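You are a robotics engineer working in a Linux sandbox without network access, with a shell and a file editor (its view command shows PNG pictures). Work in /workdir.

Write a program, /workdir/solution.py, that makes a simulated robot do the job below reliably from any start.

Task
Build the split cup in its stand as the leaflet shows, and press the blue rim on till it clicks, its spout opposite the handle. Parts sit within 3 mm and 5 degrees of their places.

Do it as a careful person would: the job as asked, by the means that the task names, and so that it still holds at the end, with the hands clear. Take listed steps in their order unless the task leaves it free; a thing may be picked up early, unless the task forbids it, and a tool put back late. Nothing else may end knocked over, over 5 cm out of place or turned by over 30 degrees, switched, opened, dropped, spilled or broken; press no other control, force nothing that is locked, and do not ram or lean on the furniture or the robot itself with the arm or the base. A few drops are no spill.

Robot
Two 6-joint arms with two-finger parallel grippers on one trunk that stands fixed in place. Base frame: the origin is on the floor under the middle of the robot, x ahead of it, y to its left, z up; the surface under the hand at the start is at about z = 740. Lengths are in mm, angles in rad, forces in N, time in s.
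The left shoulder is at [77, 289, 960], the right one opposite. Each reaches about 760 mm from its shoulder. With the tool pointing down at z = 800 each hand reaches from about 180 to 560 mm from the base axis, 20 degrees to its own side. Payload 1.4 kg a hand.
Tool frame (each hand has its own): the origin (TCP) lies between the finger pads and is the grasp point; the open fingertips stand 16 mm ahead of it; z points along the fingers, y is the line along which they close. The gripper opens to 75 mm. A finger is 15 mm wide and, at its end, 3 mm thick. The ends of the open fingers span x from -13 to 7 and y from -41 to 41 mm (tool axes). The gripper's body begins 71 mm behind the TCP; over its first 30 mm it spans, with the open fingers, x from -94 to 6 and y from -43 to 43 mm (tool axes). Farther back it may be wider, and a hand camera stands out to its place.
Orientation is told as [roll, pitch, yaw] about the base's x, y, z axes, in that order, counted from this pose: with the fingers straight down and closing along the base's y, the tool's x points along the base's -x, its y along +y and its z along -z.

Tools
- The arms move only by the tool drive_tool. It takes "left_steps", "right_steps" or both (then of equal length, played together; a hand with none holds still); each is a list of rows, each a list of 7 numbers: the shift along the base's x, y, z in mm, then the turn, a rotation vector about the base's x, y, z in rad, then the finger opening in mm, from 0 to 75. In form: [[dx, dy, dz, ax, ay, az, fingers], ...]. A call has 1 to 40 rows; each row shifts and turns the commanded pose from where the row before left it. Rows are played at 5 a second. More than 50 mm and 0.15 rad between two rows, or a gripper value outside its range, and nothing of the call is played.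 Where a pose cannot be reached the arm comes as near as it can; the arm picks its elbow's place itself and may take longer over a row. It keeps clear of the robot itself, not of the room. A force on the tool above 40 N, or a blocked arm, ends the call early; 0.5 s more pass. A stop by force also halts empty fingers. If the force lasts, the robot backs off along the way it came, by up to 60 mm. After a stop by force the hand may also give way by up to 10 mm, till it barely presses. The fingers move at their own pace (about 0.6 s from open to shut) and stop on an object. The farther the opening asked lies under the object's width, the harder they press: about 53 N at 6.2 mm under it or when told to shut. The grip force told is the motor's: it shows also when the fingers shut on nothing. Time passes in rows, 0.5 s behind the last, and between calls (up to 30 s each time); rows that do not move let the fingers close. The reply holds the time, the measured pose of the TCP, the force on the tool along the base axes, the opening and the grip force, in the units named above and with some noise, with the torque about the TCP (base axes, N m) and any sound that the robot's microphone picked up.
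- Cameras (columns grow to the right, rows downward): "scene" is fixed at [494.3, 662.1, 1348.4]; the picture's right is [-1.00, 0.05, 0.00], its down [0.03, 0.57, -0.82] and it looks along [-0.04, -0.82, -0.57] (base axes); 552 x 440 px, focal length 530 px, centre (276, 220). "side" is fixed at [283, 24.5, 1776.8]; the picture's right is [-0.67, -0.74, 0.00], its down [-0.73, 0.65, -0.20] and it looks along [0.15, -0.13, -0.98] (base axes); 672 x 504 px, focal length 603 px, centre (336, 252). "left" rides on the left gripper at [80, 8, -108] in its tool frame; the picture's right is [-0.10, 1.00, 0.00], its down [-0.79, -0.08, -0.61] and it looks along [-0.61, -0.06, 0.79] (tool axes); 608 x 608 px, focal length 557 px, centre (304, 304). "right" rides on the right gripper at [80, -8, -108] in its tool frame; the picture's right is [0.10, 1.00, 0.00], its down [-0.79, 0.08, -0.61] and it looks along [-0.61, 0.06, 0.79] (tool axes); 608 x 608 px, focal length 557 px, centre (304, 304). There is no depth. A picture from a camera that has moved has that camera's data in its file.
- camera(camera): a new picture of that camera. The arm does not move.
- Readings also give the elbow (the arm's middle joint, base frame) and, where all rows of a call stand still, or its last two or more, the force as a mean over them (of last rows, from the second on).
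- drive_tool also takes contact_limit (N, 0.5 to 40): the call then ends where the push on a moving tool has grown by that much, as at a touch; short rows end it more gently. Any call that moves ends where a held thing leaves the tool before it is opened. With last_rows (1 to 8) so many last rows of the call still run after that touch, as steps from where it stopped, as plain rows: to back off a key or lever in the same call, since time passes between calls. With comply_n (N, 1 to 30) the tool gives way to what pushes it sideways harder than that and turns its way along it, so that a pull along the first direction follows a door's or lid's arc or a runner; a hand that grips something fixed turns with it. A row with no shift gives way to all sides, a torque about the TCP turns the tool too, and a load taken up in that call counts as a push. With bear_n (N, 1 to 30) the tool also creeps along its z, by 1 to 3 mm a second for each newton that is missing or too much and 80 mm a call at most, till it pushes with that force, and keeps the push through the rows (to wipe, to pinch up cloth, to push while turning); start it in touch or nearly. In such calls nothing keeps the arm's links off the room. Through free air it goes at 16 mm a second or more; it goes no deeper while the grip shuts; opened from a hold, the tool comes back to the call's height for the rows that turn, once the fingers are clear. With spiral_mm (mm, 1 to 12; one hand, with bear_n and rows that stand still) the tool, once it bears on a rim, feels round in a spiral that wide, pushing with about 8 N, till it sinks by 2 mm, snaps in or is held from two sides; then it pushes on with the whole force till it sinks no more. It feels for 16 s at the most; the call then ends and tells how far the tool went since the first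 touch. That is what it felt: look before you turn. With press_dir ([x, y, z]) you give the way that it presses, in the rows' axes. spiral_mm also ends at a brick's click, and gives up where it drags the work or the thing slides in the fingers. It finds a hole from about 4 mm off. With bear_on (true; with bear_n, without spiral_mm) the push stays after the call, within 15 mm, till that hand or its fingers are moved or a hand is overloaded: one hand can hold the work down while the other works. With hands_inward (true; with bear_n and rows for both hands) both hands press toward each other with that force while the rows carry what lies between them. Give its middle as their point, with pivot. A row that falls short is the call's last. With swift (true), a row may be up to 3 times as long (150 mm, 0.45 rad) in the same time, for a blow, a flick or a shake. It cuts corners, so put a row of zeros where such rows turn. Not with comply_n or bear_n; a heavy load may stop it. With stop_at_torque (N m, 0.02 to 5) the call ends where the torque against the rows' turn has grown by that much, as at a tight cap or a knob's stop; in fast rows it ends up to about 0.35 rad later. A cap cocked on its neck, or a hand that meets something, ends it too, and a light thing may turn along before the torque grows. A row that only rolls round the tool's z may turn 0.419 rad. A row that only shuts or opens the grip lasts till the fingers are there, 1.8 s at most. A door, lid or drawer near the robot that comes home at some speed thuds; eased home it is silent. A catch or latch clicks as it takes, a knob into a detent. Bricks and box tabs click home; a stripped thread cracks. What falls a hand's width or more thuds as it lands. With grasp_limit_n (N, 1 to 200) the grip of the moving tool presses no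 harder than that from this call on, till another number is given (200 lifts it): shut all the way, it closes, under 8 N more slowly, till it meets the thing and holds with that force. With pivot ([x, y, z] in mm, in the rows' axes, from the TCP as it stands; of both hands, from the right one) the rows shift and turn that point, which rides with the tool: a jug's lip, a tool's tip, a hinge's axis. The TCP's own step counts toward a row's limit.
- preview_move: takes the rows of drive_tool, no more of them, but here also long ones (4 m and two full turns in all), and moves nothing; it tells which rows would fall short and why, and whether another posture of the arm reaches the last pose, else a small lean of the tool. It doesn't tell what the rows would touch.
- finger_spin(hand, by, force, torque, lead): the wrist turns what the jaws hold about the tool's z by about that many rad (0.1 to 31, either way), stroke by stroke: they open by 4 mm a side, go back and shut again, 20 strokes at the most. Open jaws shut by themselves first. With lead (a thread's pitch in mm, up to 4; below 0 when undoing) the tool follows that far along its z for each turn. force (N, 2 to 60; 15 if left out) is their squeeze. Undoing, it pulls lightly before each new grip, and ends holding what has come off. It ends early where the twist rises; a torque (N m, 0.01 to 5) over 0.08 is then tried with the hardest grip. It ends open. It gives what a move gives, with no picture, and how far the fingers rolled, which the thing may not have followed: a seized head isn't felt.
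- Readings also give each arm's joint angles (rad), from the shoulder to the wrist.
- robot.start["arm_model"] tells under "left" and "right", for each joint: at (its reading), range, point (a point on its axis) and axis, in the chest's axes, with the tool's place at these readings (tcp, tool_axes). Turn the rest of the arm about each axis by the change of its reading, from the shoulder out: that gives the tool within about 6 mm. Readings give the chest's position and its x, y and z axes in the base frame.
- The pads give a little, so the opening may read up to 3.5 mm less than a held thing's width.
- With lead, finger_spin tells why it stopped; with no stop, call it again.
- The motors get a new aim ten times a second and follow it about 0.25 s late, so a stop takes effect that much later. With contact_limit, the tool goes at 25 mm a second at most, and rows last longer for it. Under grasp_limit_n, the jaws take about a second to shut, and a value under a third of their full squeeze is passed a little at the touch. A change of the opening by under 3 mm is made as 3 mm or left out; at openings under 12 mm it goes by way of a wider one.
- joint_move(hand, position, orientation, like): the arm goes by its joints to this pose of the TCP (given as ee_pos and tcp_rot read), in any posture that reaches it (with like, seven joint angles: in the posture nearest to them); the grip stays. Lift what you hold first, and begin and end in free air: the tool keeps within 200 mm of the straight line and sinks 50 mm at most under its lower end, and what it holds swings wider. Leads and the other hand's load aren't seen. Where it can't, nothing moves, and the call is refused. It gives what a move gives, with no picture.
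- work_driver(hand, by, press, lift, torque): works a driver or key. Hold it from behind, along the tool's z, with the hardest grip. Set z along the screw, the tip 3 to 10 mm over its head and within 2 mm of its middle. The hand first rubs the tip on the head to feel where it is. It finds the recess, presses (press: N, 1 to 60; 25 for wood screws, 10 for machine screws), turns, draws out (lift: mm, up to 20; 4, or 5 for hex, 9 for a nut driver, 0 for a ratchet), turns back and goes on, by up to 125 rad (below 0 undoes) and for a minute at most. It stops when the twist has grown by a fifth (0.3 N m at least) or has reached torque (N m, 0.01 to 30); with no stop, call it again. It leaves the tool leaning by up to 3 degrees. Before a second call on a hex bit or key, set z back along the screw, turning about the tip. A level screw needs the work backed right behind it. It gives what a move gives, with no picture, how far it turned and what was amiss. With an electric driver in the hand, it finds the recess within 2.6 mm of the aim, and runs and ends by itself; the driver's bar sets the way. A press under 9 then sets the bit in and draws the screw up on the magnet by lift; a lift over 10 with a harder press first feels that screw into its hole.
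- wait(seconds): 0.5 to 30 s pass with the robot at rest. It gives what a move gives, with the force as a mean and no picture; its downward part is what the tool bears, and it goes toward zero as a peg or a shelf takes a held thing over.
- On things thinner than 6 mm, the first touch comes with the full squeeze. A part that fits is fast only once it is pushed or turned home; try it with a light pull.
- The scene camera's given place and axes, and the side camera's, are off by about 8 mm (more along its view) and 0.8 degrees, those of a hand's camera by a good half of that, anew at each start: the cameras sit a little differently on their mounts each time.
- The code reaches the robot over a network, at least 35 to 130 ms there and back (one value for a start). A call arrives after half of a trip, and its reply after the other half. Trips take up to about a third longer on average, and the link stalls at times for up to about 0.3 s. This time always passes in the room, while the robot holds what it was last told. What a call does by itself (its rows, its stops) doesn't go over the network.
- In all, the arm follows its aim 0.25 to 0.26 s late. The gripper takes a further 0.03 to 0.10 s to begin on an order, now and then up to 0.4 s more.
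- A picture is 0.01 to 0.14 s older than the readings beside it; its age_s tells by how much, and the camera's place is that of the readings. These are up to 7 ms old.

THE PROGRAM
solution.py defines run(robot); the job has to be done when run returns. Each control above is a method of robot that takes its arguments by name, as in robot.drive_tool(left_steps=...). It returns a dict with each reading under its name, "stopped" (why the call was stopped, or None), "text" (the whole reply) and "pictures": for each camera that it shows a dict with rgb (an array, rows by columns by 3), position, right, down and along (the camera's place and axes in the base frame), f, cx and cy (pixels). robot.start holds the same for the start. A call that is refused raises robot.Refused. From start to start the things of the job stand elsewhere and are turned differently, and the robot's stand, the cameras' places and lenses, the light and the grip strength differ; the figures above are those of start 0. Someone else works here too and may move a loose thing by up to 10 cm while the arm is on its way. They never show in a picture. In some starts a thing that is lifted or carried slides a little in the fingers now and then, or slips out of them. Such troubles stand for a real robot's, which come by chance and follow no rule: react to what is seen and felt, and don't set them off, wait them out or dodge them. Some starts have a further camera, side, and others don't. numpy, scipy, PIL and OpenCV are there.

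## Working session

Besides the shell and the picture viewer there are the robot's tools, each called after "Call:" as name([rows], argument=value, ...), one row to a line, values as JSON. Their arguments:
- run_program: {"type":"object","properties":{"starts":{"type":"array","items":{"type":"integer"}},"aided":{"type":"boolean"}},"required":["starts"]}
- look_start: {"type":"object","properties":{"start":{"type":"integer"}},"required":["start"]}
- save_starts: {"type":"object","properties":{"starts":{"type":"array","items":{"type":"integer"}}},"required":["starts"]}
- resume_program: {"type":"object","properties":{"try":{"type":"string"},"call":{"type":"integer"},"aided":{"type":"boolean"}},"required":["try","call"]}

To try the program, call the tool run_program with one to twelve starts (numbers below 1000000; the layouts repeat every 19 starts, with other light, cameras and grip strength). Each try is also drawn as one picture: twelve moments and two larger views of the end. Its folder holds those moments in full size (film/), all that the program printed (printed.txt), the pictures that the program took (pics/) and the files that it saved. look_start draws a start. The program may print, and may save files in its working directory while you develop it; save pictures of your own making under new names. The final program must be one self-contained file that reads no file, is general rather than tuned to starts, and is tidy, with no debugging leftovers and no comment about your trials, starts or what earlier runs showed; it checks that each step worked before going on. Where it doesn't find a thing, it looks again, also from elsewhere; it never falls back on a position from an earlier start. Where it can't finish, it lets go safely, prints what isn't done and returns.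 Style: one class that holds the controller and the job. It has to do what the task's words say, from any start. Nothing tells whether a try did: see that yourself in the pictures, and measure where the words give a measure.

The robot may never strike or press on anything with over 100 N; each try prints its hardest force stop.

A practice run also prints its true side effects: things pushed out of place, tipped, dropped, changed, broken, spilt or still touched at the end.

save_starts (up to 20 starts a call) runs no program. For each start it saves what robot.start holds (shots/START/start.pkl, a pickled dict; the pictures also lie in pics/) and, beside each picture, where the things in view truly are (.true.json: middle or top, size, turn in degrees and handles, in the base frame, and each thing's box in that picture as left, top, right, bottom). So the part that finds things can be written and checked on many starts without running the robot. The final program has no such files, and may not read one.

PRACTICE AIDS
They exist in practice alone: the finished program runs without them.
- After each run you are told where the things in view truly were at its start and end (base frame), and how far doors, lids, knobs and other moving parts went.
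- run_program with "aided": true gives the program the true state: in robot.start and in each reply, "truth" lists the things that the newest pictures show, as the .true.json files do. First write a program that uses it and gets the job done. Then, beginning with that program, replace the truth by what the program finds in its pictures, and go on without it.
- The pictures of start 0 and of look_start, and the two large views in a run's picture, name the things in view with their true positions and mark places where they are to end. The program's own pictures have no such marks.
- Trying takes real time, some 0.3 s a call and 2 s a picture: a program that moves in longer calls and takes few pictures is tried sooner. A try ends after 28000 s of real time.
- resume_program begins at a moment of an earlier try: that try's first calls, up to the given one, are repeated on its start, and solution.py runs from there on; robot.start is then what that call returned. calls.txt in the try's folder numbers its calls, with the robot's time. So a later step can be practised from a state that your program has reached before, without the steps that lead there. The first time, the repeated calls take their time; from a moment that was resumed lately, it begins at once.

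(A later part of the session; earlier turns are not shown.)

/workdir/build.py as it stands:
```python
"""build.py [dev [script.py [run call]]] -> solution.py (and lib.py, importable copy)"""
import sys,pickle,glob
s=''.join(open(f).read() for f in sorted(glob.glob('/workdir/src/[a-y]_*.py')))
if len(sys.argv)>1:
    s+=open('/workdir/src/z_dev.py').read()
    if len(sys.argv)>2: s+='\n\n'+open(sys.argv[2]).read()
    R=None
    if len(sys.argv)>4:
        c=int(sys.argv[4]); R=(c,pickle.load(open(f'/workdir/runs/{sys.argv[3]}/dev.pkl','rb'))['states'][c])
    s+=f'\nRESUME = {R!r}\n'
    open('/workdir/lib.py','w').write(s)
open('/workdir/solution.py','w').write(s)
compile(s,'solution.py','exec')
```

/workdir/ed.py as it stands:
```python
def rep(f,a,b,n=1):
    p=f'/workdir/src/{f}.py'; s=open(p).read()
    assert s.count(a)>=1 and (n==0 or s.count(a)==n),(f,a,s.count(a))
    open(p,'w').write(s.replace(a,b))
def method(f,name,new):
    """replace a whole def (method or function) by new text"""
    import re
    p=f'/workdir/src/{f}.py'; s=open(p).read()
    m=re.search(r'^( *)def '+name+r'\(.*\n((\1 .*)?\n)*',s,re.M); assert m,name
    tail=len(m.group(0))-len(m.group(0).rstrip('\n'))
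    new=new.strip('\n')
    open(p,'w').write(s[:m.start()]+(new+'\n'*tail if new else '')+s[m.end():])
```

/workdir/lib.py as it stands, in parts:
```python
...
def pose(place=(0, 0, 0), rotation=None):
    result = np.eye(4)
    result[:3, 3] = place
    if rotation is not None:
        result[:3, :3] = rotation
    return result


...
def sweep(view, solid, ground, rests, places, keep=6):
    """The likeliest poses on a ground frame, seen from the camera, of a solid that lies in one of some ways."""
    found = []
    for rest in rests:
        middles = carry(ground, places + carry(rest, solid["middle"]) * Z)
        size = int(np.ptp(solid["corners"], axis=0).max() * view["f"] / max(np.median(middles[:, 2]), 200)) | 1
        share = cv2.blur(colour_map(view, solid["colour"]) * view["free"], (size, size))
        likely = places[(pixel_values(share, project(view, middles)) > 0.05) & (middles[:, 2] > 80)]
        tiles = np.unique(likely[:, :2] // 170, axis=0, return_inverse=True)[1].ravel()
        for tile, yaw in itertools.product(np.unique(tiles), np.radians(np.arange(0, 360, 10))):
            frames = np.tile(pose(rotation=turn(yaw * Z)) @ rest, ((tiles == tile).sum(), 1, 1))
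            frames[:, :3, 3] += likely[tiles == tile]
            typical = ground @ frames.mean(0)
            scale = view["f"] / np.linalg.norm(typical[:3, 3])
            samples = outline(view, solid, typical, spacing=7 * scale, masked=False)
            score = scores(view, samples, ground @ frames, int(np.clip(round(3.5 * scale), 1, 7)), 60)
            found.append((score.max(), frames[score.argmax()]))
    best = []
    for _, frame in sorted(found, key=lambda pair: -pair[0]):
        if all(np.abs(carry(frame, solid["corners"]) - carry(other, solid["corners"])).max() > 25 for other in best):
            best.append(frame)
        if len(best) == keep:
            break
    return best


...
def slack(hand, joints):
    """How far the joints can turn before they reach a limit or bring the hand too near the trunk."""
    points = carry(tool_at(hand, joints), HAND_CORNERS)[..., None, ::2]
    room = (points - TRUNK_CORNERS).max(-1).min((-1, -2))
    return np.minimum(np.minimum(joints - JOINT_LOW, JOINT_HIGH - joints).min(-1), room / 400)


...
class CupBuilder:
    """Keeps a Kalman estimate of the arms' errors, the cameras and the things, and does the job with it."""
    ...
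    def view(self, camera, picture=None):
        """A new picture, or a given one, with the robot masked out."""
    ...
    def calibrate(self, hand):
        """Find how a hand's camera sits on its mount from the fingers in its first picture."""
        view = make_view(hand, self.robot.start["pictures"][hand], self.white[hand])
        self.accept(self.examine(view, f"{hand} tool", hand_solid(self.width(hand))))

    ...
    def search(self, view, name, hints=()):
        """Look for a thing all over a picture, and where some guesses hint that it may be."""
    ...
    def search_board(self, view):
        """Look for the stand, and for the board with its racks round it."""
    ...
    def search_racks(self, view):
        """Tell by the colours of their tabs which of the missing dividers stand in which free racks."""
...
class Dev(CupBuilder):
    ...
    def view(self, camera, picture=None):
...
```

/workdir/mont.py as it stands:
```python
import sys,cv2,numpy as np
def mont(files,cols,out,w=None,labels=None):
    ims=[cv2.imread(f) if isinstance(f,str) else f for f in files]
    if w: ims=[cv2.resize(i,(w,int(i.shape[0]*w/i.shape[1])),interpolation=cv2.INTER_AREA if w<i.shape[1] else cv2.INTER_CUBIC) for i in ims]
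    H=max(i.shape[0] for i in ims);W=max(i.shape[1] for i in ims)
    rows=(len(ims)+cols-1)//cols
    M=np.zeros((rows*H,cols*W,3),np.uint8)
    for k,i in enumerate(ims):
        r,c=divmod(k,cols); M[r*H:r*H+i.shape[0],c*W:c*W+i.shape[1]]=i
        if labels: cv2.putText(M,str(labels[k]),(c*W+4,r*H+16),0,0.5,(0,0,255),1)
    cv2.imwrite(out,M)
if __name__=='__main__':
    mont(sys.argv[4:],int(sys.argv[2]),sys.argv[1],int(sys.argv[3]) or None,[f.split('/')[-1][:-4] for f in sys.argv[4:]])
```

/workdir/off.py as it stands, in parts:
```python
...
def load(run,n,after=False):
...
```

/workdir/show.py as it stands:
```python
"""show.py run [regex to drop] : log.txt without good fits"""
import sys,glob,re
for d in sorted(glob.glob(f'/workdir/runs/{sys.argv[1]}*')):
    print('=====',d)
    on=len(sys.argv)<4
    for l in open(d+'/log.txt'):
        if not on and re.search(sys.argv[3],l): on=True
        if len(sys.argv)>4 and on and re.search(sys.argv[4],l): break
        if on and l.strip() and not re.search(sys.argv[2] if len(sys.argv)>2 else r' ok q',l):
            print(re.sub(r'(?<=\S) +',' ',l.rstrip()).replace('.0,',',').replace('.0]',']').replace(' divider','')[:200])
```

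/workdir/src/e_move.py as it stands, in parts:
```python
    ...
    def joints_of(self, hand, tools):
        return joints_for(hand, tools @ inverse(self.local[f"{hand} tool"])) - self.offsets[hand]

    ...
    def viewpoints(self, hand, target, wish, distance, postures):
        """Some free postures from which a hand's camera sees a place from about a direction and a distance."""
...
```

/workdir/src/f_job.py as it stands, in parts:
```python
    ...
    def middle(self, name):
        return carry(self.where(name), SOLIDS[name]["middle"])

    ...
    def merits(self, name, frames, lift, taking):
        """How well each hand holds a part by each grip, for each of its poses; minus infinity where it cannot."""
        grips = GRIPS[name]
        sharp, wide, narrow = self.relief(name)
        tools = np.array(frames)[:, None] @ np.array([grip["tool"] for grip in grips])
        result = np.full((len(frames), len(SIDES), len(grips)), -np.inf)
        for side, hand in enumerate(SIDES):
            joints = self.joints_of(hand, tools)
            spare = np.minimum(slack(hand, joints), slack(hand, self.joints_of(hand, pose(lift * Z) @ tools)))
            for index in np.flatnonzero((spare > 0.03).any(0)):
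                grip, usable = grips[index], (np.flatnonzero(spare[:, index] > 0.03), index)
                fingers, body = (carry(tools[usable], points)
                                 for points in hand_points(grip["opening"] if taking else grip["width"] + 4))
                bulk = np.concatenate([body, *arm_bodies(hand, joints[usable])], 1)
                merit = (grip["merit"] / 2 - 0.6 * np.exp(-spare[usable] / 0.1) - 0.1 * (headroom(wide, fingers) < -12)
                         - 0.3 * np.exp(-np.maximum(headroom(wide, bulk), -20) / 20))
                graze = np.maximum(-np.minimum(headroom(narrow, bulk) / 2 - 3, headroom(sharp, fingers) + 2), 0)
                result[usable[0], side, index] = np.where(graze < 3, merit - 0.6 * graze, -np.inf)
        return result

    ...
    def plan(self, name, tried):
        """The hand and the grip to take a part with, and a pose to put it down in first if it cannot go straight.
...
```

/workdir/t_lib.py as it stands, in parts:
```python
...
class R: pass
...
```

```bash
cd /workdir && python show.py 017_start ' ok q|reach c|confirm|straight|set_fing|let_go|holds True|> take|> insert|< place|insert None|take True|put_down|inspect True|joints allow' | cut -c1-170
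```

```text
===== /workdir/runs/017_start0
 > survey c0 t0
 < survey [-5.9 -2. 4.2 17.2 21.6 2.2] [ 13.2 -1.5 -2.3 24.9 -32.3 -11.6]
 > place c23 t78 cup
  < plan left grip124 dir [ 14. 40. -91.] spot None
 > place c55 t122 wide
  < plan right grip6 dir [ 50. 0. -87.] spot None
 > place c95 t174 first medium
  < plan right grip5 dir [ 42. 0. -91.] spot None
 > place c128 t213 second medium
  < plan right grip6 dir [ 50. 0. -87.] spot None
 > place c164 t262 first narrow
  < plan right grip5 dir [ 42. 3. -91.] spot None
 > place c196 t300 second narrow
  < plan right grip7 dir [ 57. 3. -82.] spot None
 > place c234 t349 handle
  < plan left grip216 dir [ 20. -12. -97.] spot [[-1, -0, -0, 328.1], [0, -0, -1, -116.4], [0, -1, 0, 759.1]]
  < plan right grip235 dir [ -0. 50. -87.] spot None
 > place c291 t439 rim
===== /workdir/runs/017_start12
 > survey c0 t0
 < survey [ -7.1 -7.7 4.6 -39.8 -4.2 12.7] [ -1.7 12.9 -15.3 20.9 -39.7 59.1]
 > place c23 t76 cup
  < plan left grip179 dir [ 64. -2. -77.] spot [[0.5, 0.9, 0, 348.2], [-0.9, 0.5, 0, 156.1], [0, 0, 1, 739.5]]
  < plan right grip85 dir [ 28. 32. -91.] spot None
 > place c84 t165 wide
  < plan right grip7 dir [ 57. -1. -82.] spot None
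 > place c124 t213 first medium
  < plan right grip6 dir [ 50. -1. -87.] spot None
 > place c154 t246 second medium
  < plan right grip7 dir [ 57. -1. -82.] spot None
 > place c189 t290 first narrow
  < plan right grip6 dir [ 50. 1. -87.] spot None
 > place c222 t326 second narrow
  < plan right grip8 dir [ 64. 1. -77.] spot None
 > place c259 t374 handle
  < plan left grip13 dir [ 32. 4. -95.] spot [[0, -0.9, 0.5, 387.4], [0, 0.5, 0.9, 66.8], [-1, 0, 0, 746.4]]
  < plan left grip18 dir [-17. -29. -94.] spot None
   < bear 1 [[-3.4, 0.6, 2.6]]
 > place c318 t462 rim
===== /workdir/runs/017_start17
 > survey c0 t0
 < survey [ 4.7 4.1 -1.5 38.7 6.2 66.7] [ 7.4 -12.1 7.6 2.1 18. -25.5]
 > place c23 t76 cup
  < plan left grip64 dir [-12. -76. -64.] spot None
 > place c62 t132 wide
  < plan right grip7 dir [ 57. 1. -82.] spot None
 > place c111 t193 first medium
  < plan right grip6 dir [ 50. 1. -87.] spot None
 > place c143 t228 second medium
  < plan right grip7 dir [ 57. 1. -82.] spot None
 > place c184 t281 first narrow
  < plan right grip6 dir [ 50. 3. -87.] spot None
 > place c220 t320 second narrow
  < plan right grip8 dir [ 64. 3. -77.] spot None
 > place c261 t373 handle
  < plan left grip1 dir [ 13. -25. -96.] spot [[0, 0.5, 0.9, 376], [-0, 0.9, -0.5, 160.5], [-1, 0, 0, 744.9]]
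  < plan left grip18 dir [-30. 20. -93.] spot None
   < bear 1 [[0.7, -1.3, 2.2]]
 > place c340 t476 rim
  < plan right grip450 dir [ 46. -19. -87.] spot None
  > press_home c389 t536 rim
   < bear 5 [[1.3, 0.7, 8.6], [0.8, -1.5, 6.3]]
   < bear 9 [[-4.6, -1.2, 12.2], [-2.9, -0.3, 9.8]]
   < bear 0 [[-5.5, -0.2, 0.3], [2.1, -0.8, 1.7]]
  < press_home None [567.3 -76. 856.7] true [569, -85, 860] -89.0 0 err [-1.7 9. -3.3]
===== /workdir/runs/017_start3
 > survey c0 t0
 < survey [ -7.2 -1.8 3.1 -12.5 -2.3 18.4] [ -2.5 -0.2 -2.2 20. -21.1 10.8]
 > place c23 t82 cup
  < plan left grip19 dir [ 34. 2. -94.] spot [[1, 0, 0, 285.4], [0, 1, 0, 109.8], [0, 0, 1, 739.4]]
  < plan right grip6 dir [ -1. 34. -94.] spot None
   o19 right cup BAD q0.15 e-87 s16 [ -3.4 10.8 -0. -4.6 -13.2 -12. ]
  < take False [285.1 102.6 782.8] true [277, 174, 782] 1.0 0 err [ 8.1 -71.4 0.8]
  < plan right grip8 dir [ -1. 50. -87.] spot None
 > place c84 t197 wide
  < plan right grip5 dir [ 42. -0. -91.] spot None
 > place c119 t247 first medium
  < plan right grip5 dir [ 42. -0. -91.] spot None
 > place c150 t284 second medium
  < plan right grip5 dir [ 42. -0. -91.] spot None
 > place c192 t340 first narrow
  < plan right grip5 dir [ 42. 2. -91.] spot None
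 > place c225 t381 second narrow
  < plan right grip5 dir [ 42. 2. -91.] spot None
 > place c266 t434 handle
  < plan left grip217 dir [ 1. -52. -86.] spot [[-1, -0, -0, 329.4], [0, -0, -1, -139.1], [0, -1, 0, 762.1]]
  < plan right grip235 dir [ -0. 50. -87.] spot None
 > place c333 t533 rim
===== /workdir/runs/017_start6
 > survey c0 t0
 < survey [16.4 4.3 -0.2 55.3 -4. 2.2] [ 27.1 -4.3 7. 1.4 -43.5 -4.8]
 > place c23 t80 cup
  < plan left grip124 dir [ 12. 40. -91.] spot None
 > place c53 t122 wide
  < plan right grip9 dir [ 71. 1. -71.] spot None
   o27 right wide BAD q0.35 e1 s14 [ 0.2 -0.6 0.4 -3. 9.2 -25.2]
 > place c89 t169 first medium
  < plan right grip8 dir [ 64. 2. -77.] spot None
 > place c122 t208 second medium
  < plan right grip10 dir [ 76. 1. -64.] spot None
 > place c154 t252 first narrow
  < plan right grip8 dir [ 64. 3. -77.] spot None
 > place c188 t291 second narrow
  < plan right grip10 dir [ 76. 3. -64.] spot None
 > place c222 t339 handle
  < plan left grip17 dir [ 21. 45. -87.] spot None
   < bear 1 [[-0.3, -0.9, 2.7]]
 > place c263 t395 rim
===== /workdir/runs/017_start8
 > survey c0 t0
 < survey [ -9.6 -2.7 -2.9 -23.6 3.5 15.9] [-10.7 -5.5 -0.8 0.5 -11. 6.1]
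 > place c23 t76 cup
  < plan left grip46 dir [ 41. 10. -91.] spot None
 > place c57 t120 wide
  < plan right grip9 dir [ 71. -0. -71.] spot None
 > place c90 t164 first medium
  < plan right grip8 dir [ 64. -0. -77.] spot None
 > place c126 t206 second medium
  < plan left grip7 dir [ 57. -0. -82.] spot None
 > place c161 t254 first narrow
  < plan right grip8 dir [ 64. 2. -77.] spot None
 > place c207 t309 second narrow
  < plan right grip11 dir [ 82. 1. -58.] spot None
 > place c263 t374 handle
  < plan left grip138 dir [ 4. -34. -94.] spot [[-0, 1, 0, 337.6], [-0, -0, 1, -97.3], [1, 0, 0, 744]]
  < plan right grip107 dir [ 1. -33. -94.] spot None
   < bear 1 [[0, -0.5, 3.9]]
 > place c368 t499 rim
```

Call:
run_program(starts=[0,1,4,5,7,9,10,11,13,14,15,16], aided=true)

```text
start 0: the program ran to its end; ended at 554 s after 369 calls; force stops 0; side effects: none; picture: runs/018_start0/film.png
truly, at the start (base frame, mm): split cup middle [525.0, 148.0, 791.0], turned 0.0 degrees; wide divider middle [470.0, -305.0, 801.0], turned -90.0 degrees; medium divider middle [470.0, -185.0, 801.0], turned -90.0 degrees; medium divider middle [470.0, -345.0, 801.0], turned -90.0 degrees; narrow divider middle [470.0, -267.0, 801.0], turned -90.0 degrees; narrow divider middle [470.0, -227.0, 801.0], turned -90.0 degrees; cup handle middle [554.0, 231.0, 772.0], turned -113.0 degrees; spout rim middle [630.0, -241.0, 765.0], turned 0.0 degrees; cup stand middle [505.0, -35.0, 763.0], turned -90.0 degrees; split cup board middle [555.0, -35.0, 777.0], turned -90.0 degrees
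truly, at the end (base frame, mm): split cup middle [497.0, -36.0, 809.0], turned -90.0 degrees; wide divider middle [503.0, -36.0, 823.0], turned -90.0 degrees; medium divider middle [504.0, -14.0, 823.0], turned -90.0 degrees; medium divider middle [503.0, -58.0, 823.0], turned -90.0 degrees; narrow divider middle [504.0, 9.0, 823.0], turned -90.0 degrees; narrow divider middle [504.0, -79.0, 823.0], turned -90.0 degrees; cup handle middle [420.0, -35.0, 812.0], turned -90.0 degrees; spout rim middle [518.0, -35.0, 860.0], turned -89.0 degrees
done ['cup', 'wide divider', 'first medium divider', 'second medium divider', 'first narrow divider', 'second narrow divider', 'handle', 'rim'] calls 369 pics 132 cpu 167 t 554.2

start 1: the simulator could not run this start; take another

start 4: the program did not end by itself; ended at 11 s after 4 calls; force stops 0; side effects: none; picture: runs/018_start4/film.png
truly, at the start (base frame, mm): split cup middle [549.0, 207.0, 791.0], turned 10.0 degrees; wide divider middle [470.0, -255.0, 801.0], turned -90.0 degrees; medium divider middle [470.0, -135.0, 801.0], turned -90.0 degrees; medium divider middle [470.0, -295.0, 801.0], turned -90.0 degrees; narrow divider middle [470.0, -217.0, 801.0], turned -90.0 degrees; narrow divider middle [470.0, -177.0, 801.0], turned -90.0 degrees; cup handle middle [476.0, 370.0, 757.0], turned -49.0 degrees; spout rim middle [616.0, -171.0, 765.0], turned -88.0 degrees; cup stand middle [505.0, 15.0, 763.0], turned -90.0 degrees; split cup board middle [555.0, 15.0, 777.0], turned -90.0 degrees
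truly, at the end (base frame, mm): split cup middle [549.0, 207.0, 791.0], turned 10.0 degrees; wide divider middle [470.0, -255.0, 801.0], turned -90.0 degrees; medium divider middle [470.0, -135.0, 801.0], turned -90.0 degrees; medium divider middle [470.0, -295.0, 801.0], turned -90.0 degrees; narrow divider middle [470.0, -217.0, 801.0], turned -90.0 degrees; narrow divider middle [470.0, -177.0, 801.0], turned -90.0 degrees; cup handle middle [476.0, 370.0, 757.0], turned -49.0 degrees; spout rim middle [616.0, -171.0, 765.0], turned -88.0 degrees

start 5: the program ran to its end; ended at 646 s after 428 calls; force stops 0; side effects: none; picture: runs/018_start5/film.png
truly, at the start (base frame, mm): split cup middle [566.0, 150.0, 791.0], turned -2.0 degrees; wide divider middle [470.0, -305.0, 801.0], turned -90.0 degrees; medium divider middle [470.0, -185.0, 801.0], turned -90.0 degrees; medium divider middle [470.0, -345.0, 801.0], turned -90.0 degrees; narrow divider middle [470.0, -266.0, 801.0], turned -90.0 degrees; narrow divider middle [470.0, -226.0, 801.0], turned -90.0 degrees; cup handle middle [471.0, 332.0, 757.0], turned -48.0 degrees; spout rim middle [630.0, -241.0, 765.0], turned 0.0 degrees; cup stand middle [505.0, -35.0, 763.0], turned -90.0 degrees; split cup board middle [555.0, -35.0, 777.0], turned -90.0 degrees
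truly, at the end (base frame, mm): split cup middle [497.0, -36.0, 809.0], turned -89.0 degrees; wide divider middle [503.0, -36.0, 823.0], turned -89.0 degrees; medium divider middle [504.0, -58.0, 823.0], turned -89.0 degrees; medium divider middle [504.0, -14.0, 823.0], turned -89.0 degrees; narrow divider middle [505.0, 9.0, 823.0], turned -90.0 degrees; narrow divider middle [506.0, -80.0, 823.0], turned -89.0 degrees; cup handle middle [421.0, -37.0, 812.0], turned -89.0 degrees; spout rim middle [518.0, -36.0, 860.0], turned -89.0 degrees
done ['cup', 'wide divider', 'first medium divider', 'second medium divider', 'first narrow divider', 'second narrow divider', 'handle', 'rim'] calls 428 pics 152 cpu 179 t 645.5

start 7: the program ran to its end; ended at 484 s after 328 calls; force stops 0; side effects: none; picture: runs/018_start7/film.png
truly, at the start (base frame, mm): split cup middle [520.0, 172.0, 791.0], turned -15.0 degrees; wide divider middle [470.0, -305.0, 801.0], turned -90.0 degrees; medium divider middle [470.0, -185.0, 801.0], turned -90.0 degrees; medium divider middle [470.0, -345.0, 801.0], turned -90.0 degrees; narrow divider middle [470.0, -267.0, 801.0], turned -90.0 degrees; narrow divider middle [470.0, -227.0, 801.0], turned -90.0 degrees; cup handle middle [405.0, 204.0, 757.0], turned 33.0 degrees; spout rim middle [619.0, -260.0, 765.0], turned -167.0 degrees; cup stand middle [505.0, -35.0, 763.0], turned -90.0 degrees; split cup board middle [555.0, -35.0, 777.0], turned -90.0 degrees
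truly, at the end (base frame, mm): split cup middle [497.0, -35.0, 809.0], turned -90.0 degrees; wide divider middle [503.0, -35.0, 823.0], turned -90.0 degrees; medium divider middle [503.0, -56.0, 823.0], turned -90.0 degrees; medium divider middle [504.0, -13.0, 823.0], turned -90.0 degrees; narrow divider middle [504.0, 9.0, 823.0], turned -90.0 degrees; narrow divider middle [503.0, -79.0, 823.0], turned -90.0 degrees; cup handle middle [420.0, -34.0, 812.0], turned -90.0 degrees; spout rim middle [518.0, -34.0, 860.0], turned -88.0 degrees
done ['cup', 'wide divider', 'first medium divider', 'second medium divider', 'first narrow divider', 'second narrow divider', 'handle', 'rim'] calls 328 pics 126 cpu 162 t 483.7

start 9: the program ran to its end; ended at 702 s after 380 calls; force stops 0; side effects: none; picture: runs/018_start9/film.png
truly, at the start (base frame, mm): split cup middle [557.0, 193.0, 791.0], turned -160.0 degrees; wide divider middle [470.0, -305.0, 801.0], turned -90.0 degrees; medium divider middle [470.0, -185.0, 801.0], turned -90.0 degrees; medium divider middle [470.0, -345.0, 801.0], turned -90.0 degrees; narrow divider middle [470.0, -267.0, 801.0], turned -90.0 degrees; narrow divider middle [470.0, -227.0, 801.0], turned -90.0 degrees; cup handle middle [415.0, 246.0, 757.0], turned 57.0 degrees; spout rim middle [630.0, -241.0, 765.0], turned 0.0 degrees; cup stand middle [505.0, -35.0, 763.0], turned -90.0 degrees; split cup board middle [555.0, -35.0, 777.0], turned -90.0 degrees
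truly, at the end (base frame, mm): split cup middle [498.0, -36.0, 809.0], turned -90.0 degrees; wide divider middle [505.0, -36.0, 823.0], turned -90.0 degrees; medium divider middle [505.0, -58.0, 823.0], turned -90.0 degrees; medium divider middle [506.0, -14.0, 823.0], turned -90.0 degrees; narrow divider middle [505.0, 8.0, 823.0], turned -90.0 degrees; narrow divider middle [507.0, -80.0, 823.0], turned -90.0 degrees; cup handle middle [422.0, -37.0, 812.0], turned -90.0 degrees; spout rim middle [519.0, -36.0, 860.0], turned -89.0 degrees
done ['cup', 'wide divider', 'first medium divider', 'second medium divider', 'first narrow divider', 'second narrow divider', 'handle', 'rim'] calls 380 pics 143 cpu 154 t 702.1

start 10: the program did not end by itself; ended at 11 s after 4 calls; force stops 0; side effects: none; picture: runs/018_start10/film.png
truly, at the start (base frame, mm): split cup middle [555.0, 196.0, 791.0], turned -21.0 degrees; wide divider middle [470.0, -255.0, 801.0], turned -90.0 degrees; medium divider middle [470.0, -135.0, 801.0], turned -90.0 degrees; medium divider middle [470.0, -295.0, 801.0], turned -90.0 degrees; narrow divider middle [470.0, -216.0, 801.0], turned -90.0 degrees; narrow divider middle [470.0, -176.0, 801.0], turned -90.0 degrees; cup handle middle [459.0, 462.0, 748.0], turned 64.0 degrees; spout rim middle [630.0, -191.0, 765.0], turned 0.0 degrees; cup stand middle [505.0, 15.0, 763.0], turned -90.0 degrees; split cup board middle [555.0, 15.0, 777.0], turned -90.0 degrees
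truly, at the end (base frame, mm): split cup middle [555.0, 196.0, 791.0], turned -21.0 degrees; wide divider middle [470.0, -255.0, 801.0], turned -90.0 degrees; medium divider middle [470.0, -135.0, 801.0], turned -90.0 degrees; medium divider middle [470.0, -295.0, 801.0], turned -90.0 degrees; narrow divider middle [470.0, -216.0, 801.0], turned -90.0 degrees; narrow divider middle [470.0, -176.0, 801.0], turned -90.0 degrees; cup handle middle [459.0, 462.0, 748.0], turned 64.0 degrees; spout rim middle [630.0, -191.0, 765.0], turned 0.0 degrees

start 11: the program did not end by itself; ended at 41 s after 5 calls; force stops 0; side effects: none; picture: runs/018_start11/film.png
truly, at the start (base frame, mm): split cup middle [581.0, 228.0, 791.0], turned -19.0 degrees; wide divider middle [520.0, -255.0, 801.0], turned -90.0 degrees; medium divider middle [520.0, -135.0, 801.0], turned -90.0 degrees; medium divider middle [520.0, -295.0, 801.0], turned -90.0 degrees; narrow divider middle [520.0, -217.0, 801.0], turned -90.0 degrees; narrow divider middle [520.0, -177.0, 801.0], turned -90.0 degrees; cup handle middle [513.0, 427.0, 757.0], turned -57.0 degrees; spout rim middle [680.0, -191.0, 765.0], turned 0.0 degrees; cup stand middle [555.0, 15.0, 763.0], turned -90.0 degrees; split cup board middle [605.0, 15.0, 777.0], turned -90.0 degrees
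truly, at the end (base frame, mm): split cup middle [581.0, 228.0, 791.0], turned -19.0 degrees; wide divider middle [520.0, -255.0, 801.0], turned -90.0 degrees; medium divider middle [520.0, -135.0, 801.0], turned -90.0 degrees; medium divider middle [520.0, -295.0, 801.0], turned -90.0 degrees; narrow divider middle [520.0, -217.0, 801.0], turned -90.0 degrees; narrow divider middle [520.0, -177.0, 801.0], turned -90.0 degrees; cup handle middle [513.0, 427.0, 757.0], turned -57.0 degrees; spout rim middle [680.0, -191.0, 765.0], turned 0.0 degrees

start 13: the program ran to its end; ended at 679 s after 438 calls; force stops 0; side effects: none; picture: runs/018_start13/film.png
truly, at the start (base frame, mm): split cup middle [643.0, 100.0, 791.0], turned -11.0 degrees; wide divider middle [520.0, -355.0, 801.0], turned -90.0 degrees; medium divider middle [520.0, -235.0, 801.0], turned -90.0 degrees; medium divider middle [520.0, -395.0, 801.0], turned -90.0 degrees; narrow divider middle [520.0, -317.0, 801.0], turned -90.0 degrees; narrow divider middle [520.0, -277.0, 801.0], turned -90.0 degrees; cup handle middle [565.0, 318.0, 757.0], turned -79.0 degrees; spout rim middle [680.0, -291.0, 765.0], turned 0.0 degrees; cup stand middle [555.0, -85.0, 763.0], turned -90.0 degrees; split cup board middle [605.0, -85.0, 777.0], turned -90.0 degrees
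truly, at the end (base frame, mm): split cup middle [548.0, -85.0, 809.0], turned -90.0 degrees; wide divider middle [554.0, -86.0, 823.0], turned -90.0 degrees; medium divider middle [557.0, -107.0, 823.0], turned -89.0 degrees; medium divider middle [554.0, -63.0, 823.0], turned -90.0 degrees; narrow divider middle [556.0, -41.0, 823.0], turned -90.0 degrees; narrow divider middle [555.0, -129.0, 823.0], turned -90.0 degrees; cup handle middle [471.0, -86.0, 812.0], turned -90.0 degrees; spout rim middle [569.0, -85.0, 860.0], turned -88.0 degrees
done ['cup', 'wide divider', 'first medium divider', 'second medium divider', 'first narrow divider', 'second narrow divider', 'handle', 'rim'] calls 438 pics 158 cpu 193 t 679.0

start 14: the program ran to its end; ended at 617 s after 410 calls; force stops 0; side effects: none; picture: runs/018_start14/film.png
truly, at the start (base frame, mm): split cup middle [608.0, 111.0, 791.0], turned -176.0 degrees; wide divider middle [470.0, -355.0, 801.0], turned -90.0 degrees; medium divider middle [470.0, -235.0, 801.0], turned -90.0 degrees; medium divider middle [470.0, -395.0, 801.0], turned -90.0 degrees; narrow divider middle [470.0, -316.0, 801.0], turned -90.0 degrees; narrow divider middle [470.0, -276.0, 801.0], turned -90.0 degrees; cup handle middle [497.0, 297.0, 757.0], turned 104.0 degrees; spout rim middle [630.0, -291.0, 765.0], turned 0.0 degrees; cup stand middle [505.0, -85.0, 763.0], turned -90.0 degrees; split cup board middle [555.0, -85.0, 777.0], turned -90.0 degrees
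truly, at the end (base frame, mm): split cup middle [498.0, -85.0, 809.0], turned -90.0 degrees; wide divider middle [504.0, -85.0, 823.0], turned -90.0 degrees; medium divider middle [504.0, -63.0, 823.0], turned -90.0 degrees; medium divider middle [504.0, -107.0, 823.0], turned -90.0 degrees; narrow divider middle [505.0, -41.0, 823.0], turned -90.0 degrees; narrow divider middle [505.0, -129.0, 823.0], turned -90.0 degrees; cup handle middle [421.0, -85.0, 812.0], turned -90.0 degrees; spout rim middle [519.0, -85.0, 860.0], turned -90.0 degrees
done ['cup', 'wide divider', 'first medium divider', 'second medium divider', 'first narrow divider', 'second narrow divider', 'handle', 'rim'] calls 410 pics 140 cpu 177 t 617.3

start 15: the program did not end by itself; ended at 98 s after 15 calls; force stops 0; side effects: none; picture: runs/018_start15/film.png
truly, at the start (base frame, mm): split cup middle [557.0, 129.0, 791.0], turned 10.0 degrees; wide divider middle [470.0, -355.0, 801.0], turned -90.0 degrees; medium divider middle [470.0, -235.0, 801.0], turned -90.0 degrees; medium divider middle [470.0, -395.0, 801.0], turned -90.0 degrees; narrow divider middle [470.0, -317.0, 801.0], turned -90.0 degrees; narrow divider middle [470.0, -277.0, 801.0], turned -90.0 degrees; cup handle middle [427.0, 219.0, 757.0], turned -126.0 degrees; spout rim middle [630.0, -291.0, 765.0], turned 0.0 degrees; cup stand middle [505.0, -85.0, 763.0], turned -90.0 degrees; split cup board middle [555.0, -85.0, 777.0], turned -90.0 degrees
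truly, at the end (base frame, mm): split cup middle [557.0, 129.0, 791.0], turned 10.0 degrees; wide divider middle [470.0, -355.0, 801.0], turned -90.0 degrees; medium divider middle [470.0, -235.0, 801.0], turned -90.0 degrees; medium divider middle [470.0, -395.0, 801.0], turned -90.0 degrees; narrow divider middle [470.0, -317.0, 801.0], turned -90.0 degrees; narrow divider middle [470.0, -277.0, 801.0], turned -90.0 degrees; cup handle middle [427.0, 219.0, 757.0], turned -126.0 degrees; spout rim middle [630.0, -291.0, 765.0], turned 0.0 degrees; cup stand middle [505.0, -85.0, 763.0], turned -90.0 degrees; split cup board middle [555.0, -85.0, 777.0], turned -90.0 degrees

start 16: the program ran to its end; ended at 676 s after 394 calls; force stops 0; side effects: none; picture: runs/018_start16/film.png
truly, at the start (base frame, mm): split cup middle [577.0, 96.0, 791.0], turned 97.0 degrees; wide divider middle [470.0, -355.0, 801.0], turned -90.0 degrees; medium divider middle [470.0, -235.0, 801.0], turned -90.0 degrees; medium divider middle [470.0, -395.0, 801.0], turned -90.0 degrees; narrow divider middle [470.0, -317.0, 801.0], turned -90.0 degrees; narrow divider middle [470.0, -277.0, 801.0], turned -90.0 degrees; cup handle middle [434.0, 180.0, 757.0], turned -51.0 degrees; spout rim middle [630.0, -291.0, 765.0], turned 0.0 degrees; cup stand middle [505.0, -85.0, 763.0], turned -90.0 degrees; split cup board middle [555.0, -85.0, 777.0], turned -90.0 degrees
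truly, at the end (base frame, mm): split cup middle [497.0, -86.0, 809.0], turned -90.0 degrees; wide divider middle [503.0, -86.0, 823.0], turned -90.0 degrees; medium divider middle [503.0, -64.0, 823.0], turned -90.0 degrees; medium divider middle [503.0, -107.0, 823.0], turned -90.0 degrees; narrow divider middle [504.0, -42.0, 823.0], turned -90.0 degrees; narrow divider middle [504.0, -130.0, 823.0], turned -90.0 degrees; cup handle middle [420.0, -86.0, 812.0], turned -90.0 degrees; spout rim middle [518.0, -86.0, 860.0], turned -89.0 degrees; cup stand middle [505.0, -85.0, 763.0], turned -90.0 degrees
done ['cup', 'wide divider', 'first medium divider', 'second medium divider', 'first narrow divider', 'second narrow divider', 'handle', 'rim'] calls 394 pics 134 cpu 173 t 676.0
```

```bash
cd /workdir; for s in 4 10 11 15; do echo == $s; ls runs/018_start$s; cat runs/018_start$s/printed.txt | tail -5; tail -3 runs/018_start$s/calls.txt | cut -c1-200; tail -3 runs/018_start$s/log.txt; done; free -m; nproc; cat /sys/fs/cgroup/memory.max /sys/fs/cgroup/memory.events 2>/dev/null; df -h /workdir | tail -1
```

```text
== 4
calls.txt
film
film.png
log.txt
pics
printed.txt
solution.py
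2 8.9 s drive_tool
3 11.3 s drive_tool
4 11.4 s camera
  o2 side second narrow divider ok q0.78 e18 s1 [ 2.  -0.3  1.   1.4 23.8  2.4]
  o2 side cup ok q0.74 e128 s0 [  0.7  -1.9  -1.   -1.3   7.2 -22.7]
  o2 side rim ok q0.75 e83 s7 [   4.5    1.1   -5.7   -0.     3.4 -300.4]
== 10
calls.txt
film
film.png
log.txt
pics
printed.txt
solution.py
2 8.0 s drive_tool
3 10.6 s drive_tool
4 10.7 s camera
  o2 side second narrow divider ok q0.84 e22 s0 [ 0.7 -1.5  0.4  1.2 11.2  0.3]
  o2 side cup ok q0.76 e155 s1 [-6.6  2.7  0.9  3.3 12.1  6.8]
  o2 side rim ok q0.73 e55 s1 [ -3.3   0.8  -0.9  -0.8   1.1 -24.6]
== 11
calls.txt
film
film.png
log.txt
pics
printed.txt
solution.py
3 10.8 s drive_tool
4 10.8 s camera
5 40.9 s camera
  o2 side cup ok q0.74 e144 s0 [-0.2 -2.5  2.1 -2.1  8.4 17.9]
  o2 side rim ok q0.77 e86 s0 [  4.    0.1  -4.4   4.5   2.1 -22. ]
  o2 side handle ok q0.83 e29 s0 [ 0.9  0.1  1.8 38.6 -0.  -0.1]
== 15
calls.txt
film
film.png
log.txt
o001_side.jpg
o002_side.jpg
o003_scene.jpg
o004_left.jpg
pics
printed.txt
solution.py
13 92.3 s camera
14 97.5 s drive_tool
15 97.9 s camera
  o7 right first narrow divider ok q0.79 e24 s0 [ 0.7 -0.1  0.2  0.1  5.8 -2.4]
  o7 right second narrow divider ok q0.81 e25 s0 [ 0.7 -0.2 -0.2  0.7  5.3 -3.4]
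  !! 14 None ["right joints allow a turn about the tool's z of: [2.967, -1.047]"]
               total        used        free      shared  buff/cache   available
Mem:            3987         405        3284          13         539        3581
Swap:              0           0           0
2
/dev/vda        252G  3.7G   78G   5% /
```

```bash
cd /workdir && dmesg 2>/dev/null | grep -i -E "oom|killed" | tail -8 | cut -c1-220; cat t_lib.py; cat > t.py <<'E'
exec(open('t_lib.py').read())
import resource
def mem(s): print(s, resource.getrusage(resource.RUSAGE_SELF).ru_maxrss//1024,'MB', round(time.process_time(),1))
mem('import')
r=R(); r.start=pickle.load(open(f'shots/4/start.pkl','rb'))
b=CupBuilder(r); mem('init')
b.calibrate('left'); mem('cal')
v=b.view('side',r.start['pictures']['side']); mem('view')
b.search_board(v); mem('board')
for k in('cup','rim','handle'):
    b.search(v,k); mem(k)
b.search_racks(v); mem('racks')
next(b.viewpoints('left',b.middle('cup'),(-.5,.4,1),290,())); mem('vp')
for k in('cup','handle','rim'):
    try: b.plan(k,[])
    except RuntimeError: pass
    mem('plan '+k)
E
python t.py
```

```text
import sys,os,pickle,json,glob,time
exec(''.join(open(f'/workdir/src/{f}.py').read() for f in('a_geometry','b_vision','c_arm','d_see','e_move','f_job','g_do')))
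from mont import mont
np.set_printoptions(precision=1,suppress=True,linewidth=200)
def overlay(b,view,rgb,scale=1):
    im=rgb[...,::-1].copy(); im[view['free']==0]//=2
    im=cv2.resize(im,None,fx=scale,fy=scale,interpolation=cv2.INTER_CUBIC)
    items=[(SOLIDS[n],b.where(n,view['camera'])) for n in b.things()]
    for k,(s,T) in enumerate(items):
        o=outline(view,s,T,[x for j,x in enumerate(items) if j!=k],spacing=4/scale)
        for p in (project(view,carry(T,o['points']))+.5)*scale-.5:
            cv2.circle(im,(int(p[0]*16),int(p[1]*16)),10,[(0,0,255),(0,255,0),(255,0,255)][k%3],-1,cv2.LINE_AA,4)
    return im
class R: pass
old=CupBuilder.accept
Q={}
def acc(s,r):
    if r: Q[r['name']]=(round(float(r['quality']),2),round(float(r['evidence'])),round(r.get('surprise',0)))
    return old(s,r)
CupBuilder.accept=acc
import 109 MB 0.8
init 111 MB 0.9
cal 203 MB 1.2
view 203 MB 1.2
board 240 MB 4.8
cup 269 MB 11.8
rim 290 MB 13.6
handle 467 MB 22.0
racks 467 MB 22.1
vp 467 MB 22.3
plan cup 467 MB 22.5
plan handle 545 MB 24.4
plan rim 545 MB 26.5
```

```bash
cd /workdir && cat > t2.py <<'E'
exec(open('t_lib.py').read())
import tracemalloc
r=R(); r.start=pickle.load(open(f'shots/4/start.pkl','rb'))
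b=CupBuilder(r)
peak={}
def wrap(n):
    f=globals()[n]
    def g(*a,**k):
        tracemalloc.reset_peak(); c=tracemalloc.get_traced_memory()[0]
        x=f(*a,**k); peak[n]=max(peak.get(n,0),(tracemalloc.get_traced_memory()[1]-c)>>20); return x
    globals()[n]=g
for n in('hidden','scores','steps_near'): wrap(n)
tracemalloc.start()
b.calibrate('left'); print(peak)
v=b.view('side',r.start['pictures']['side'])
b.search_board(v); print(peak)
for k in('cup','rim','handle'):
    b.search(v,k); print(k,peak,tracemalloc.get_traced_memory()[0]>>20,[k for k in v if type(k)==tuple])
E
python t2.py
```

```text
{'hidden': 0, 'scores': 56, 'steps_near': 0}
{'hidden': 10, 'scores': 56, 'steps_near': 2}
cup {'hidden': 15, 'scores': 56, 'steps_near': 2} 52 [('grey', 2), ('grey', 1), ('grey', 3), ('wood', 3)]
rim {'hidden': 15, 'scores': 56, 'steps_near': 2} 74 [('grey', 2), ('grey', 1), ('grey', 3), ('wood', 3), ('blue', 2), ('blue', 3)]
handle {'hidden': 15, 'scores': 56, 'steps_near': 2} 107 [('grey', 2), ('grey', 1), ('grey', 3), ('wood', 3), ('blue', 2), ('blue', 3), ('black', 2), ('black', 1), ('black', 3)]
```

```bash
cd /workdir && cat > e.py <<'E'
from ed import *
rep('b_vision','frames[score.argmax()]))','frames[score.argmax()].copy()))')
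rep('f_job','''            joints = self.joints_of(hand, tools)
            spare = np.minimum(slack(hand, joints), slack(hand, self.joints_of(hand, pose(lift * Z) @ tools)))
            for index''','''            ends = np.array([self.joints_of(hand, np.array([row, pose(lift * Z) @ row])) for row in tools])
            joints, spare = ends[:, 0], np.array([slack(hand, pair).min(0) for pair in ends])
            for index''')
E
python e.py && python t.py
```

```text
import 109 MB 0.8
init 110 MB 0.8
cal 202 MB 1.2
view 202 MB 1.2
board 221 MB 5.1
cup 221 MB 12.1
rim 245 MB 13.9
handle 279 MB 22.8
racks 279 MB 23.0
vp 280 MB 23.1
plan cup 280 MB 23.4
plan handle 280 MB 25.2
plan rim 280 MB 27.3
```

```bash
cd /workdir && for s in 0 5 7 9 13 14 16; do python show.py 018_start$s ' ok q|reach c|confirm|straight|set_fing|let_go|holds True|> take|> insert|< place|insert None|take True|put_down|inspect True|joints allow|survey|grip[0-9]+ .*spot None|> place.*(wide|medium|narrow)' | cut -c1-170; done
```

```text
===== /workdir/runs/018_start0
 > place c23 t91 cup
 > place c239 t362 handle
  < plan left grip216 dir [ 22. -8. -97.] spot [[-1, -0, -0, 328.2], [0, -0, -1, -117.3], [0, -1, 0, 758.7]]
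 > place c306 t460 rim
  > press_home c343 t512 rim
   < bear 5 [[0.2, -0.2, 9.4], [2.5, -2.2, 9]]
   < bear 9 [[-2.1, -0.6, 10.8], [-0.2, 1, 11.5]]
   < bear 0 [[-1.3, -1.7, 1.6], [-2.2, 1.4, 1.3]]
  < press_home None [513.9 -37.4 855.3] true [518, -35, 860] -89.0 0 err [-4.1 -2.4 -4.7]
===== /workdir/runs/018_start5
   o12 left cup BAD q0.00 e-inf s0 [-0. -0. -0. 0. -0. -0.]
 > place c23 t91 cup
 > place c263 t388 handle
  < plan left grip31 dir [ 27. 20. -94.] spot [[0, -1, 0, 328.5], [0, 0, 1, 206.2], [-1, 0, 0, 745.2]]
   < bear 1 [[-2.3, 0.3, 3.4]]
 > place c332 t494 rim
  < plan right grip81 dir [ -1. -8. -100.] spot [[-1, -0, 0, 269.4], [0, -1, 0, -180.5], [0, 0, 1, 735.7]]
   < bear 1 [[0, -0.1, 4]]
  > press_home c404 t605 rim
   < bear 5 [[-1.2, -1.1, 6.7], [1.5, -1.1, 8.5]]
   < bear 9 [[-3.3, -1.7, 12.6], [3.3, -1.2, 15.1]]
   < bear 0 [[-3.9, -2, 1.1], [-0.9, 0.5, 0.8]]
  < press_home None [515.8 -33.5 855.6] true [518, -36, 860] -89.0 0 err [-2.2 2.5 -4.4]
===== /workdir/runs/018_start7
 > place c23 t92 cup
   o27 right wide BAD q0.39 e7 s8 [ 0.4 -0.1 0.8 -1. 8.9 -18.4]
 > place c212 t333 handle
   < bear 1 [[-0.7, 0.3, 1.9]]
 > place c256 t386 rim
  > press_home c302 t442 rim
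   < bear 5 [[0.8, 0.3, 8.8], [1.2, 0.1, 8.3]]
   < bear 9 [[-4.7, -1.9, 11], [-0.4, 0.4, 12.4]]
   < bear 0 [[-2.6, -0.4, 0.7], [0.6, 1.1, 0.6]]
  < press_home None [531.7 -22.1 856.4] true [518, -34, 860] -88.0 0 err [13.7 11.9 -3.6]
===== /workdir/runs/018_start9
 > place c23 t171 cup
   < watch FAILED ('right', array([515.2, -31.7, 778.6]), array([-0.8, -0.5, 0.6]), 240)
 > place c243 t486 handle
  < plan left grip5 dir [ -1. -25. -97.] spot [[0, 0, 1, 344.4], [0, 1, 0, 208.8], [-1, 0, 0, 745.5]]
   < bear 1 [[-3.9, 1.3, 2.8]]
 > place c318 t599 rim
  > press_home c353 t654 rim
   < bear 5 [[-1.7, 0, 7.6], [-3.9, 1.5, 7.3]]
   < bear 9 [[1.7, 0.6, 13.3], [-8, 3, 12.4]]
   < bear 0 [[-2.7, 0.3, 0.5], [-2.2, 1.7, 1.6]]
  < press_home None [531.8 -32.3 856.9] true [519, -36, 860] -89.0 0 err [12.8 3.7 -3.1]
===== /workdir/runs/018_start13
 > place c23 t122 cup
  < plan left grip179 dir [ 63. -12. -77.] spot [[0.5, 0.9, 0, 334.3], [-0.9, 0.5, 0, 156.3], [0, 0, 1, 738.9]]
   o13 left cup BAD q0.23 e-43 s55 [ 1.4 -3.2 14.6 -10.3 -31.7 -25.2]
  < take False [636.9 99.7 789.4] true [688, 65, 791] -9.0 0 err [-51.1 34.7 -1.6]
  < plan left grip181 dir [ 76. -12. -64.] spot [[0.5, 0.9, 0, 334.4], [-0.9, 0.5, 0, 75.9], [0, 0, 1, 739.2]]
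 > place c272 t441 handle
  < plan left grip4 dir [ -0. 0. -100.] spot [[0, -0.5, 0.9, 376.3], [0, 0.9, 0.5, 155], [-1, 0, 0, 745.9]]
   < bear 1 [[-3.9, 1.7, 2.4]]
 > place c348 t543 rim
  < plan right grip163 dir [ 28. -32. -91.] spot [[-0.5, -0.9, 0, 330.8], [0.9, -0.5, 0, -238.6], [0, 0, 1, 738.5]]
  > press_home c415 t637 rim
   < bear 5 [[-5, -1.2, 10.1], [-2.4, 0.4, 4.1]]
   < bear 9 [[-4.1, -1.1, 11.5], [1.5, -1, 12.6]]
   < bear 0 [[-6.4, -1.5, 0.3], [-1.7, 1.3, 1.2]]
  < press_home None [563.8 -83.7 858.3] true [569, -85, 860] -88.0 0 err [-5.2 1.3 -1.7]
===== /workdir/runs/018_start14
 > place c23 t124 cup
   o15 left cup BAD q0.27 e-16 s17 [-0.4 0.5 -4.1 5.8 -6.3 -2.5]
  < take False [598.5 111.6 789.3] true [582, 119, 791] -179.0 0 err [16.5 -7.4 -1.7]
 > place c261 t424 handle
  < plan left grip6 dir [ 11. -49. -87.] spot [[0, 0, 1, 322.1], [0, 1, 0, 155.7], [-1, 0, 0, 745.8]]
   < bear 1 [[-1.1, -0.1, 2.4]]
 > place c335 t517 rim
  > press_home c382 t576 rim
   < bear 5 [[-5.2, -1.5, 6.8], [2, -1.5, 9.1]]
   < bear 9 [[-7.8, -2.1, 11.7], [-2.5, 0.4, 13.1]]
   < bear 0 [[-4.8, -1.9, -0.8], [2.3, -1.6, 2.5]]
  < press_home None [510.9 -82.7 857.3] true [519, -85, 860] -90.0 0 err [-8.1 2.3 -2.7]
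===== /workdir/runs/018_start16
 > place c23 t161 cup
  < plan left grip20 dir [ 42. 4. -91.] spot [[1, 0, 0, 280.2], [0, 1, 0, -163.1], [0, 0, 1, 739.6]]
 > place c250 t469 handle
   < bear 1 [[0.9, -0.2, 4]]
 > place c291 t526 rim
  < plan right grip93 dir [ -1. -1. -100.] spot [[-1, -0, 0, 263.9], [0, -1, 0, -315.4], [0, 0, 1, 736.4]]
   o114 right stand BAD q0.28 e-1 s0 [ 1.2 1.8 0.1 1.9 -0.9 -1.7]
   < bear 1 [[0.6, 0.1, 2.2]]
  > press_home c362 t629 rim
   < bear 5 [[0, 0.1, 7.8], [3.4, -2, 9]]
   < bear 9 [[-2.2, -0.2, 11.2], [-5.6, 2.8, 11.6]]
   < bear 0 [[3.7, 0.3, 2.3], [-1.3, 0.4, 1]]
  < press_home None [516.2 -97. 856.7] true [518, -86, 860] -89.0 0 err [ -1.8 -11. -3.3]
```

View /workdir/runs/018_start13/film.png

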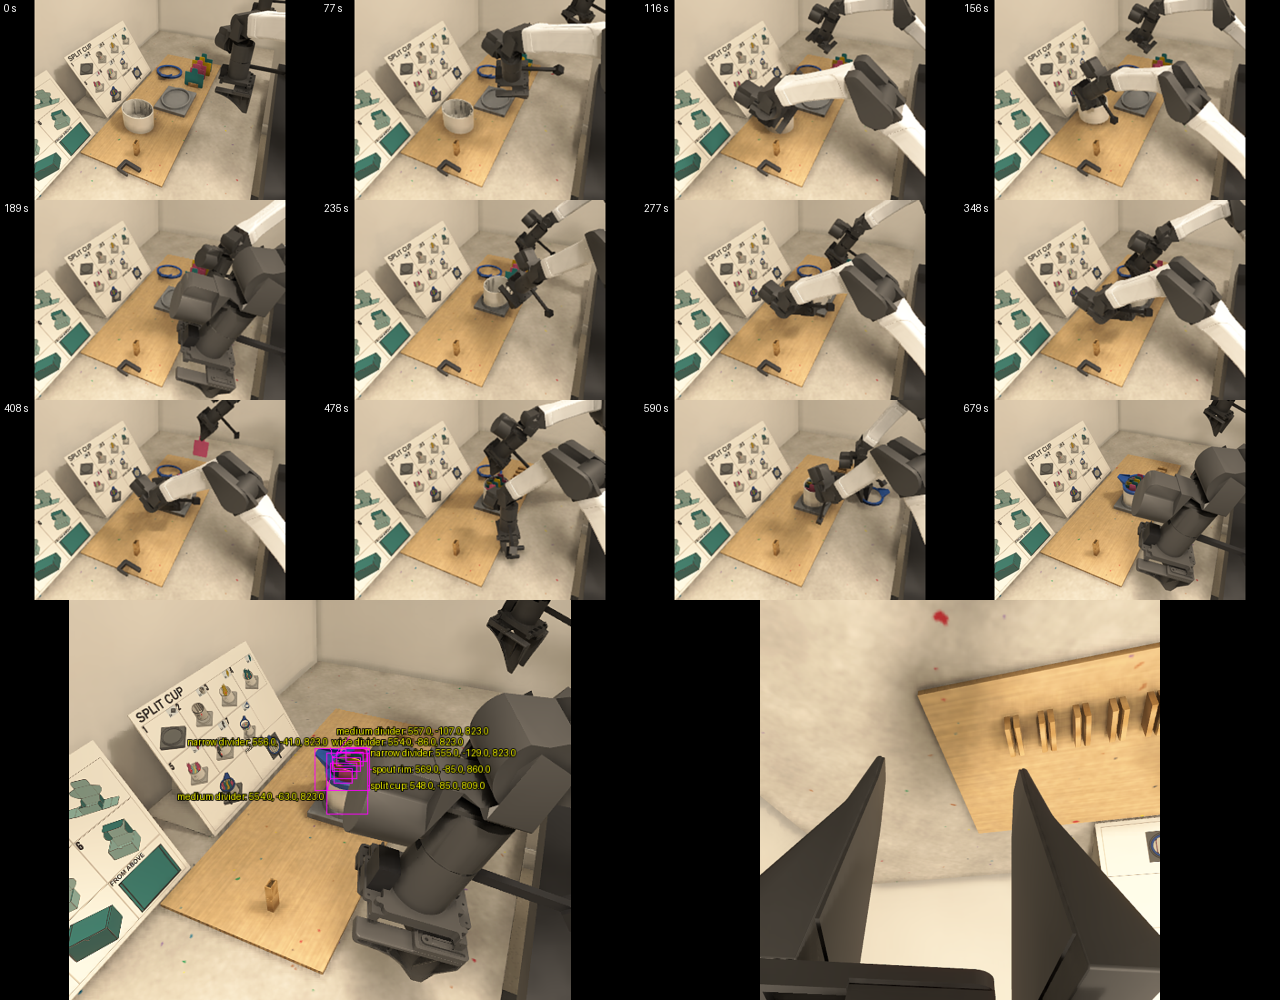

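```bash
cd /workdir && python build.py dev && cp -r src bak/src019
```

```text
(no output)
```

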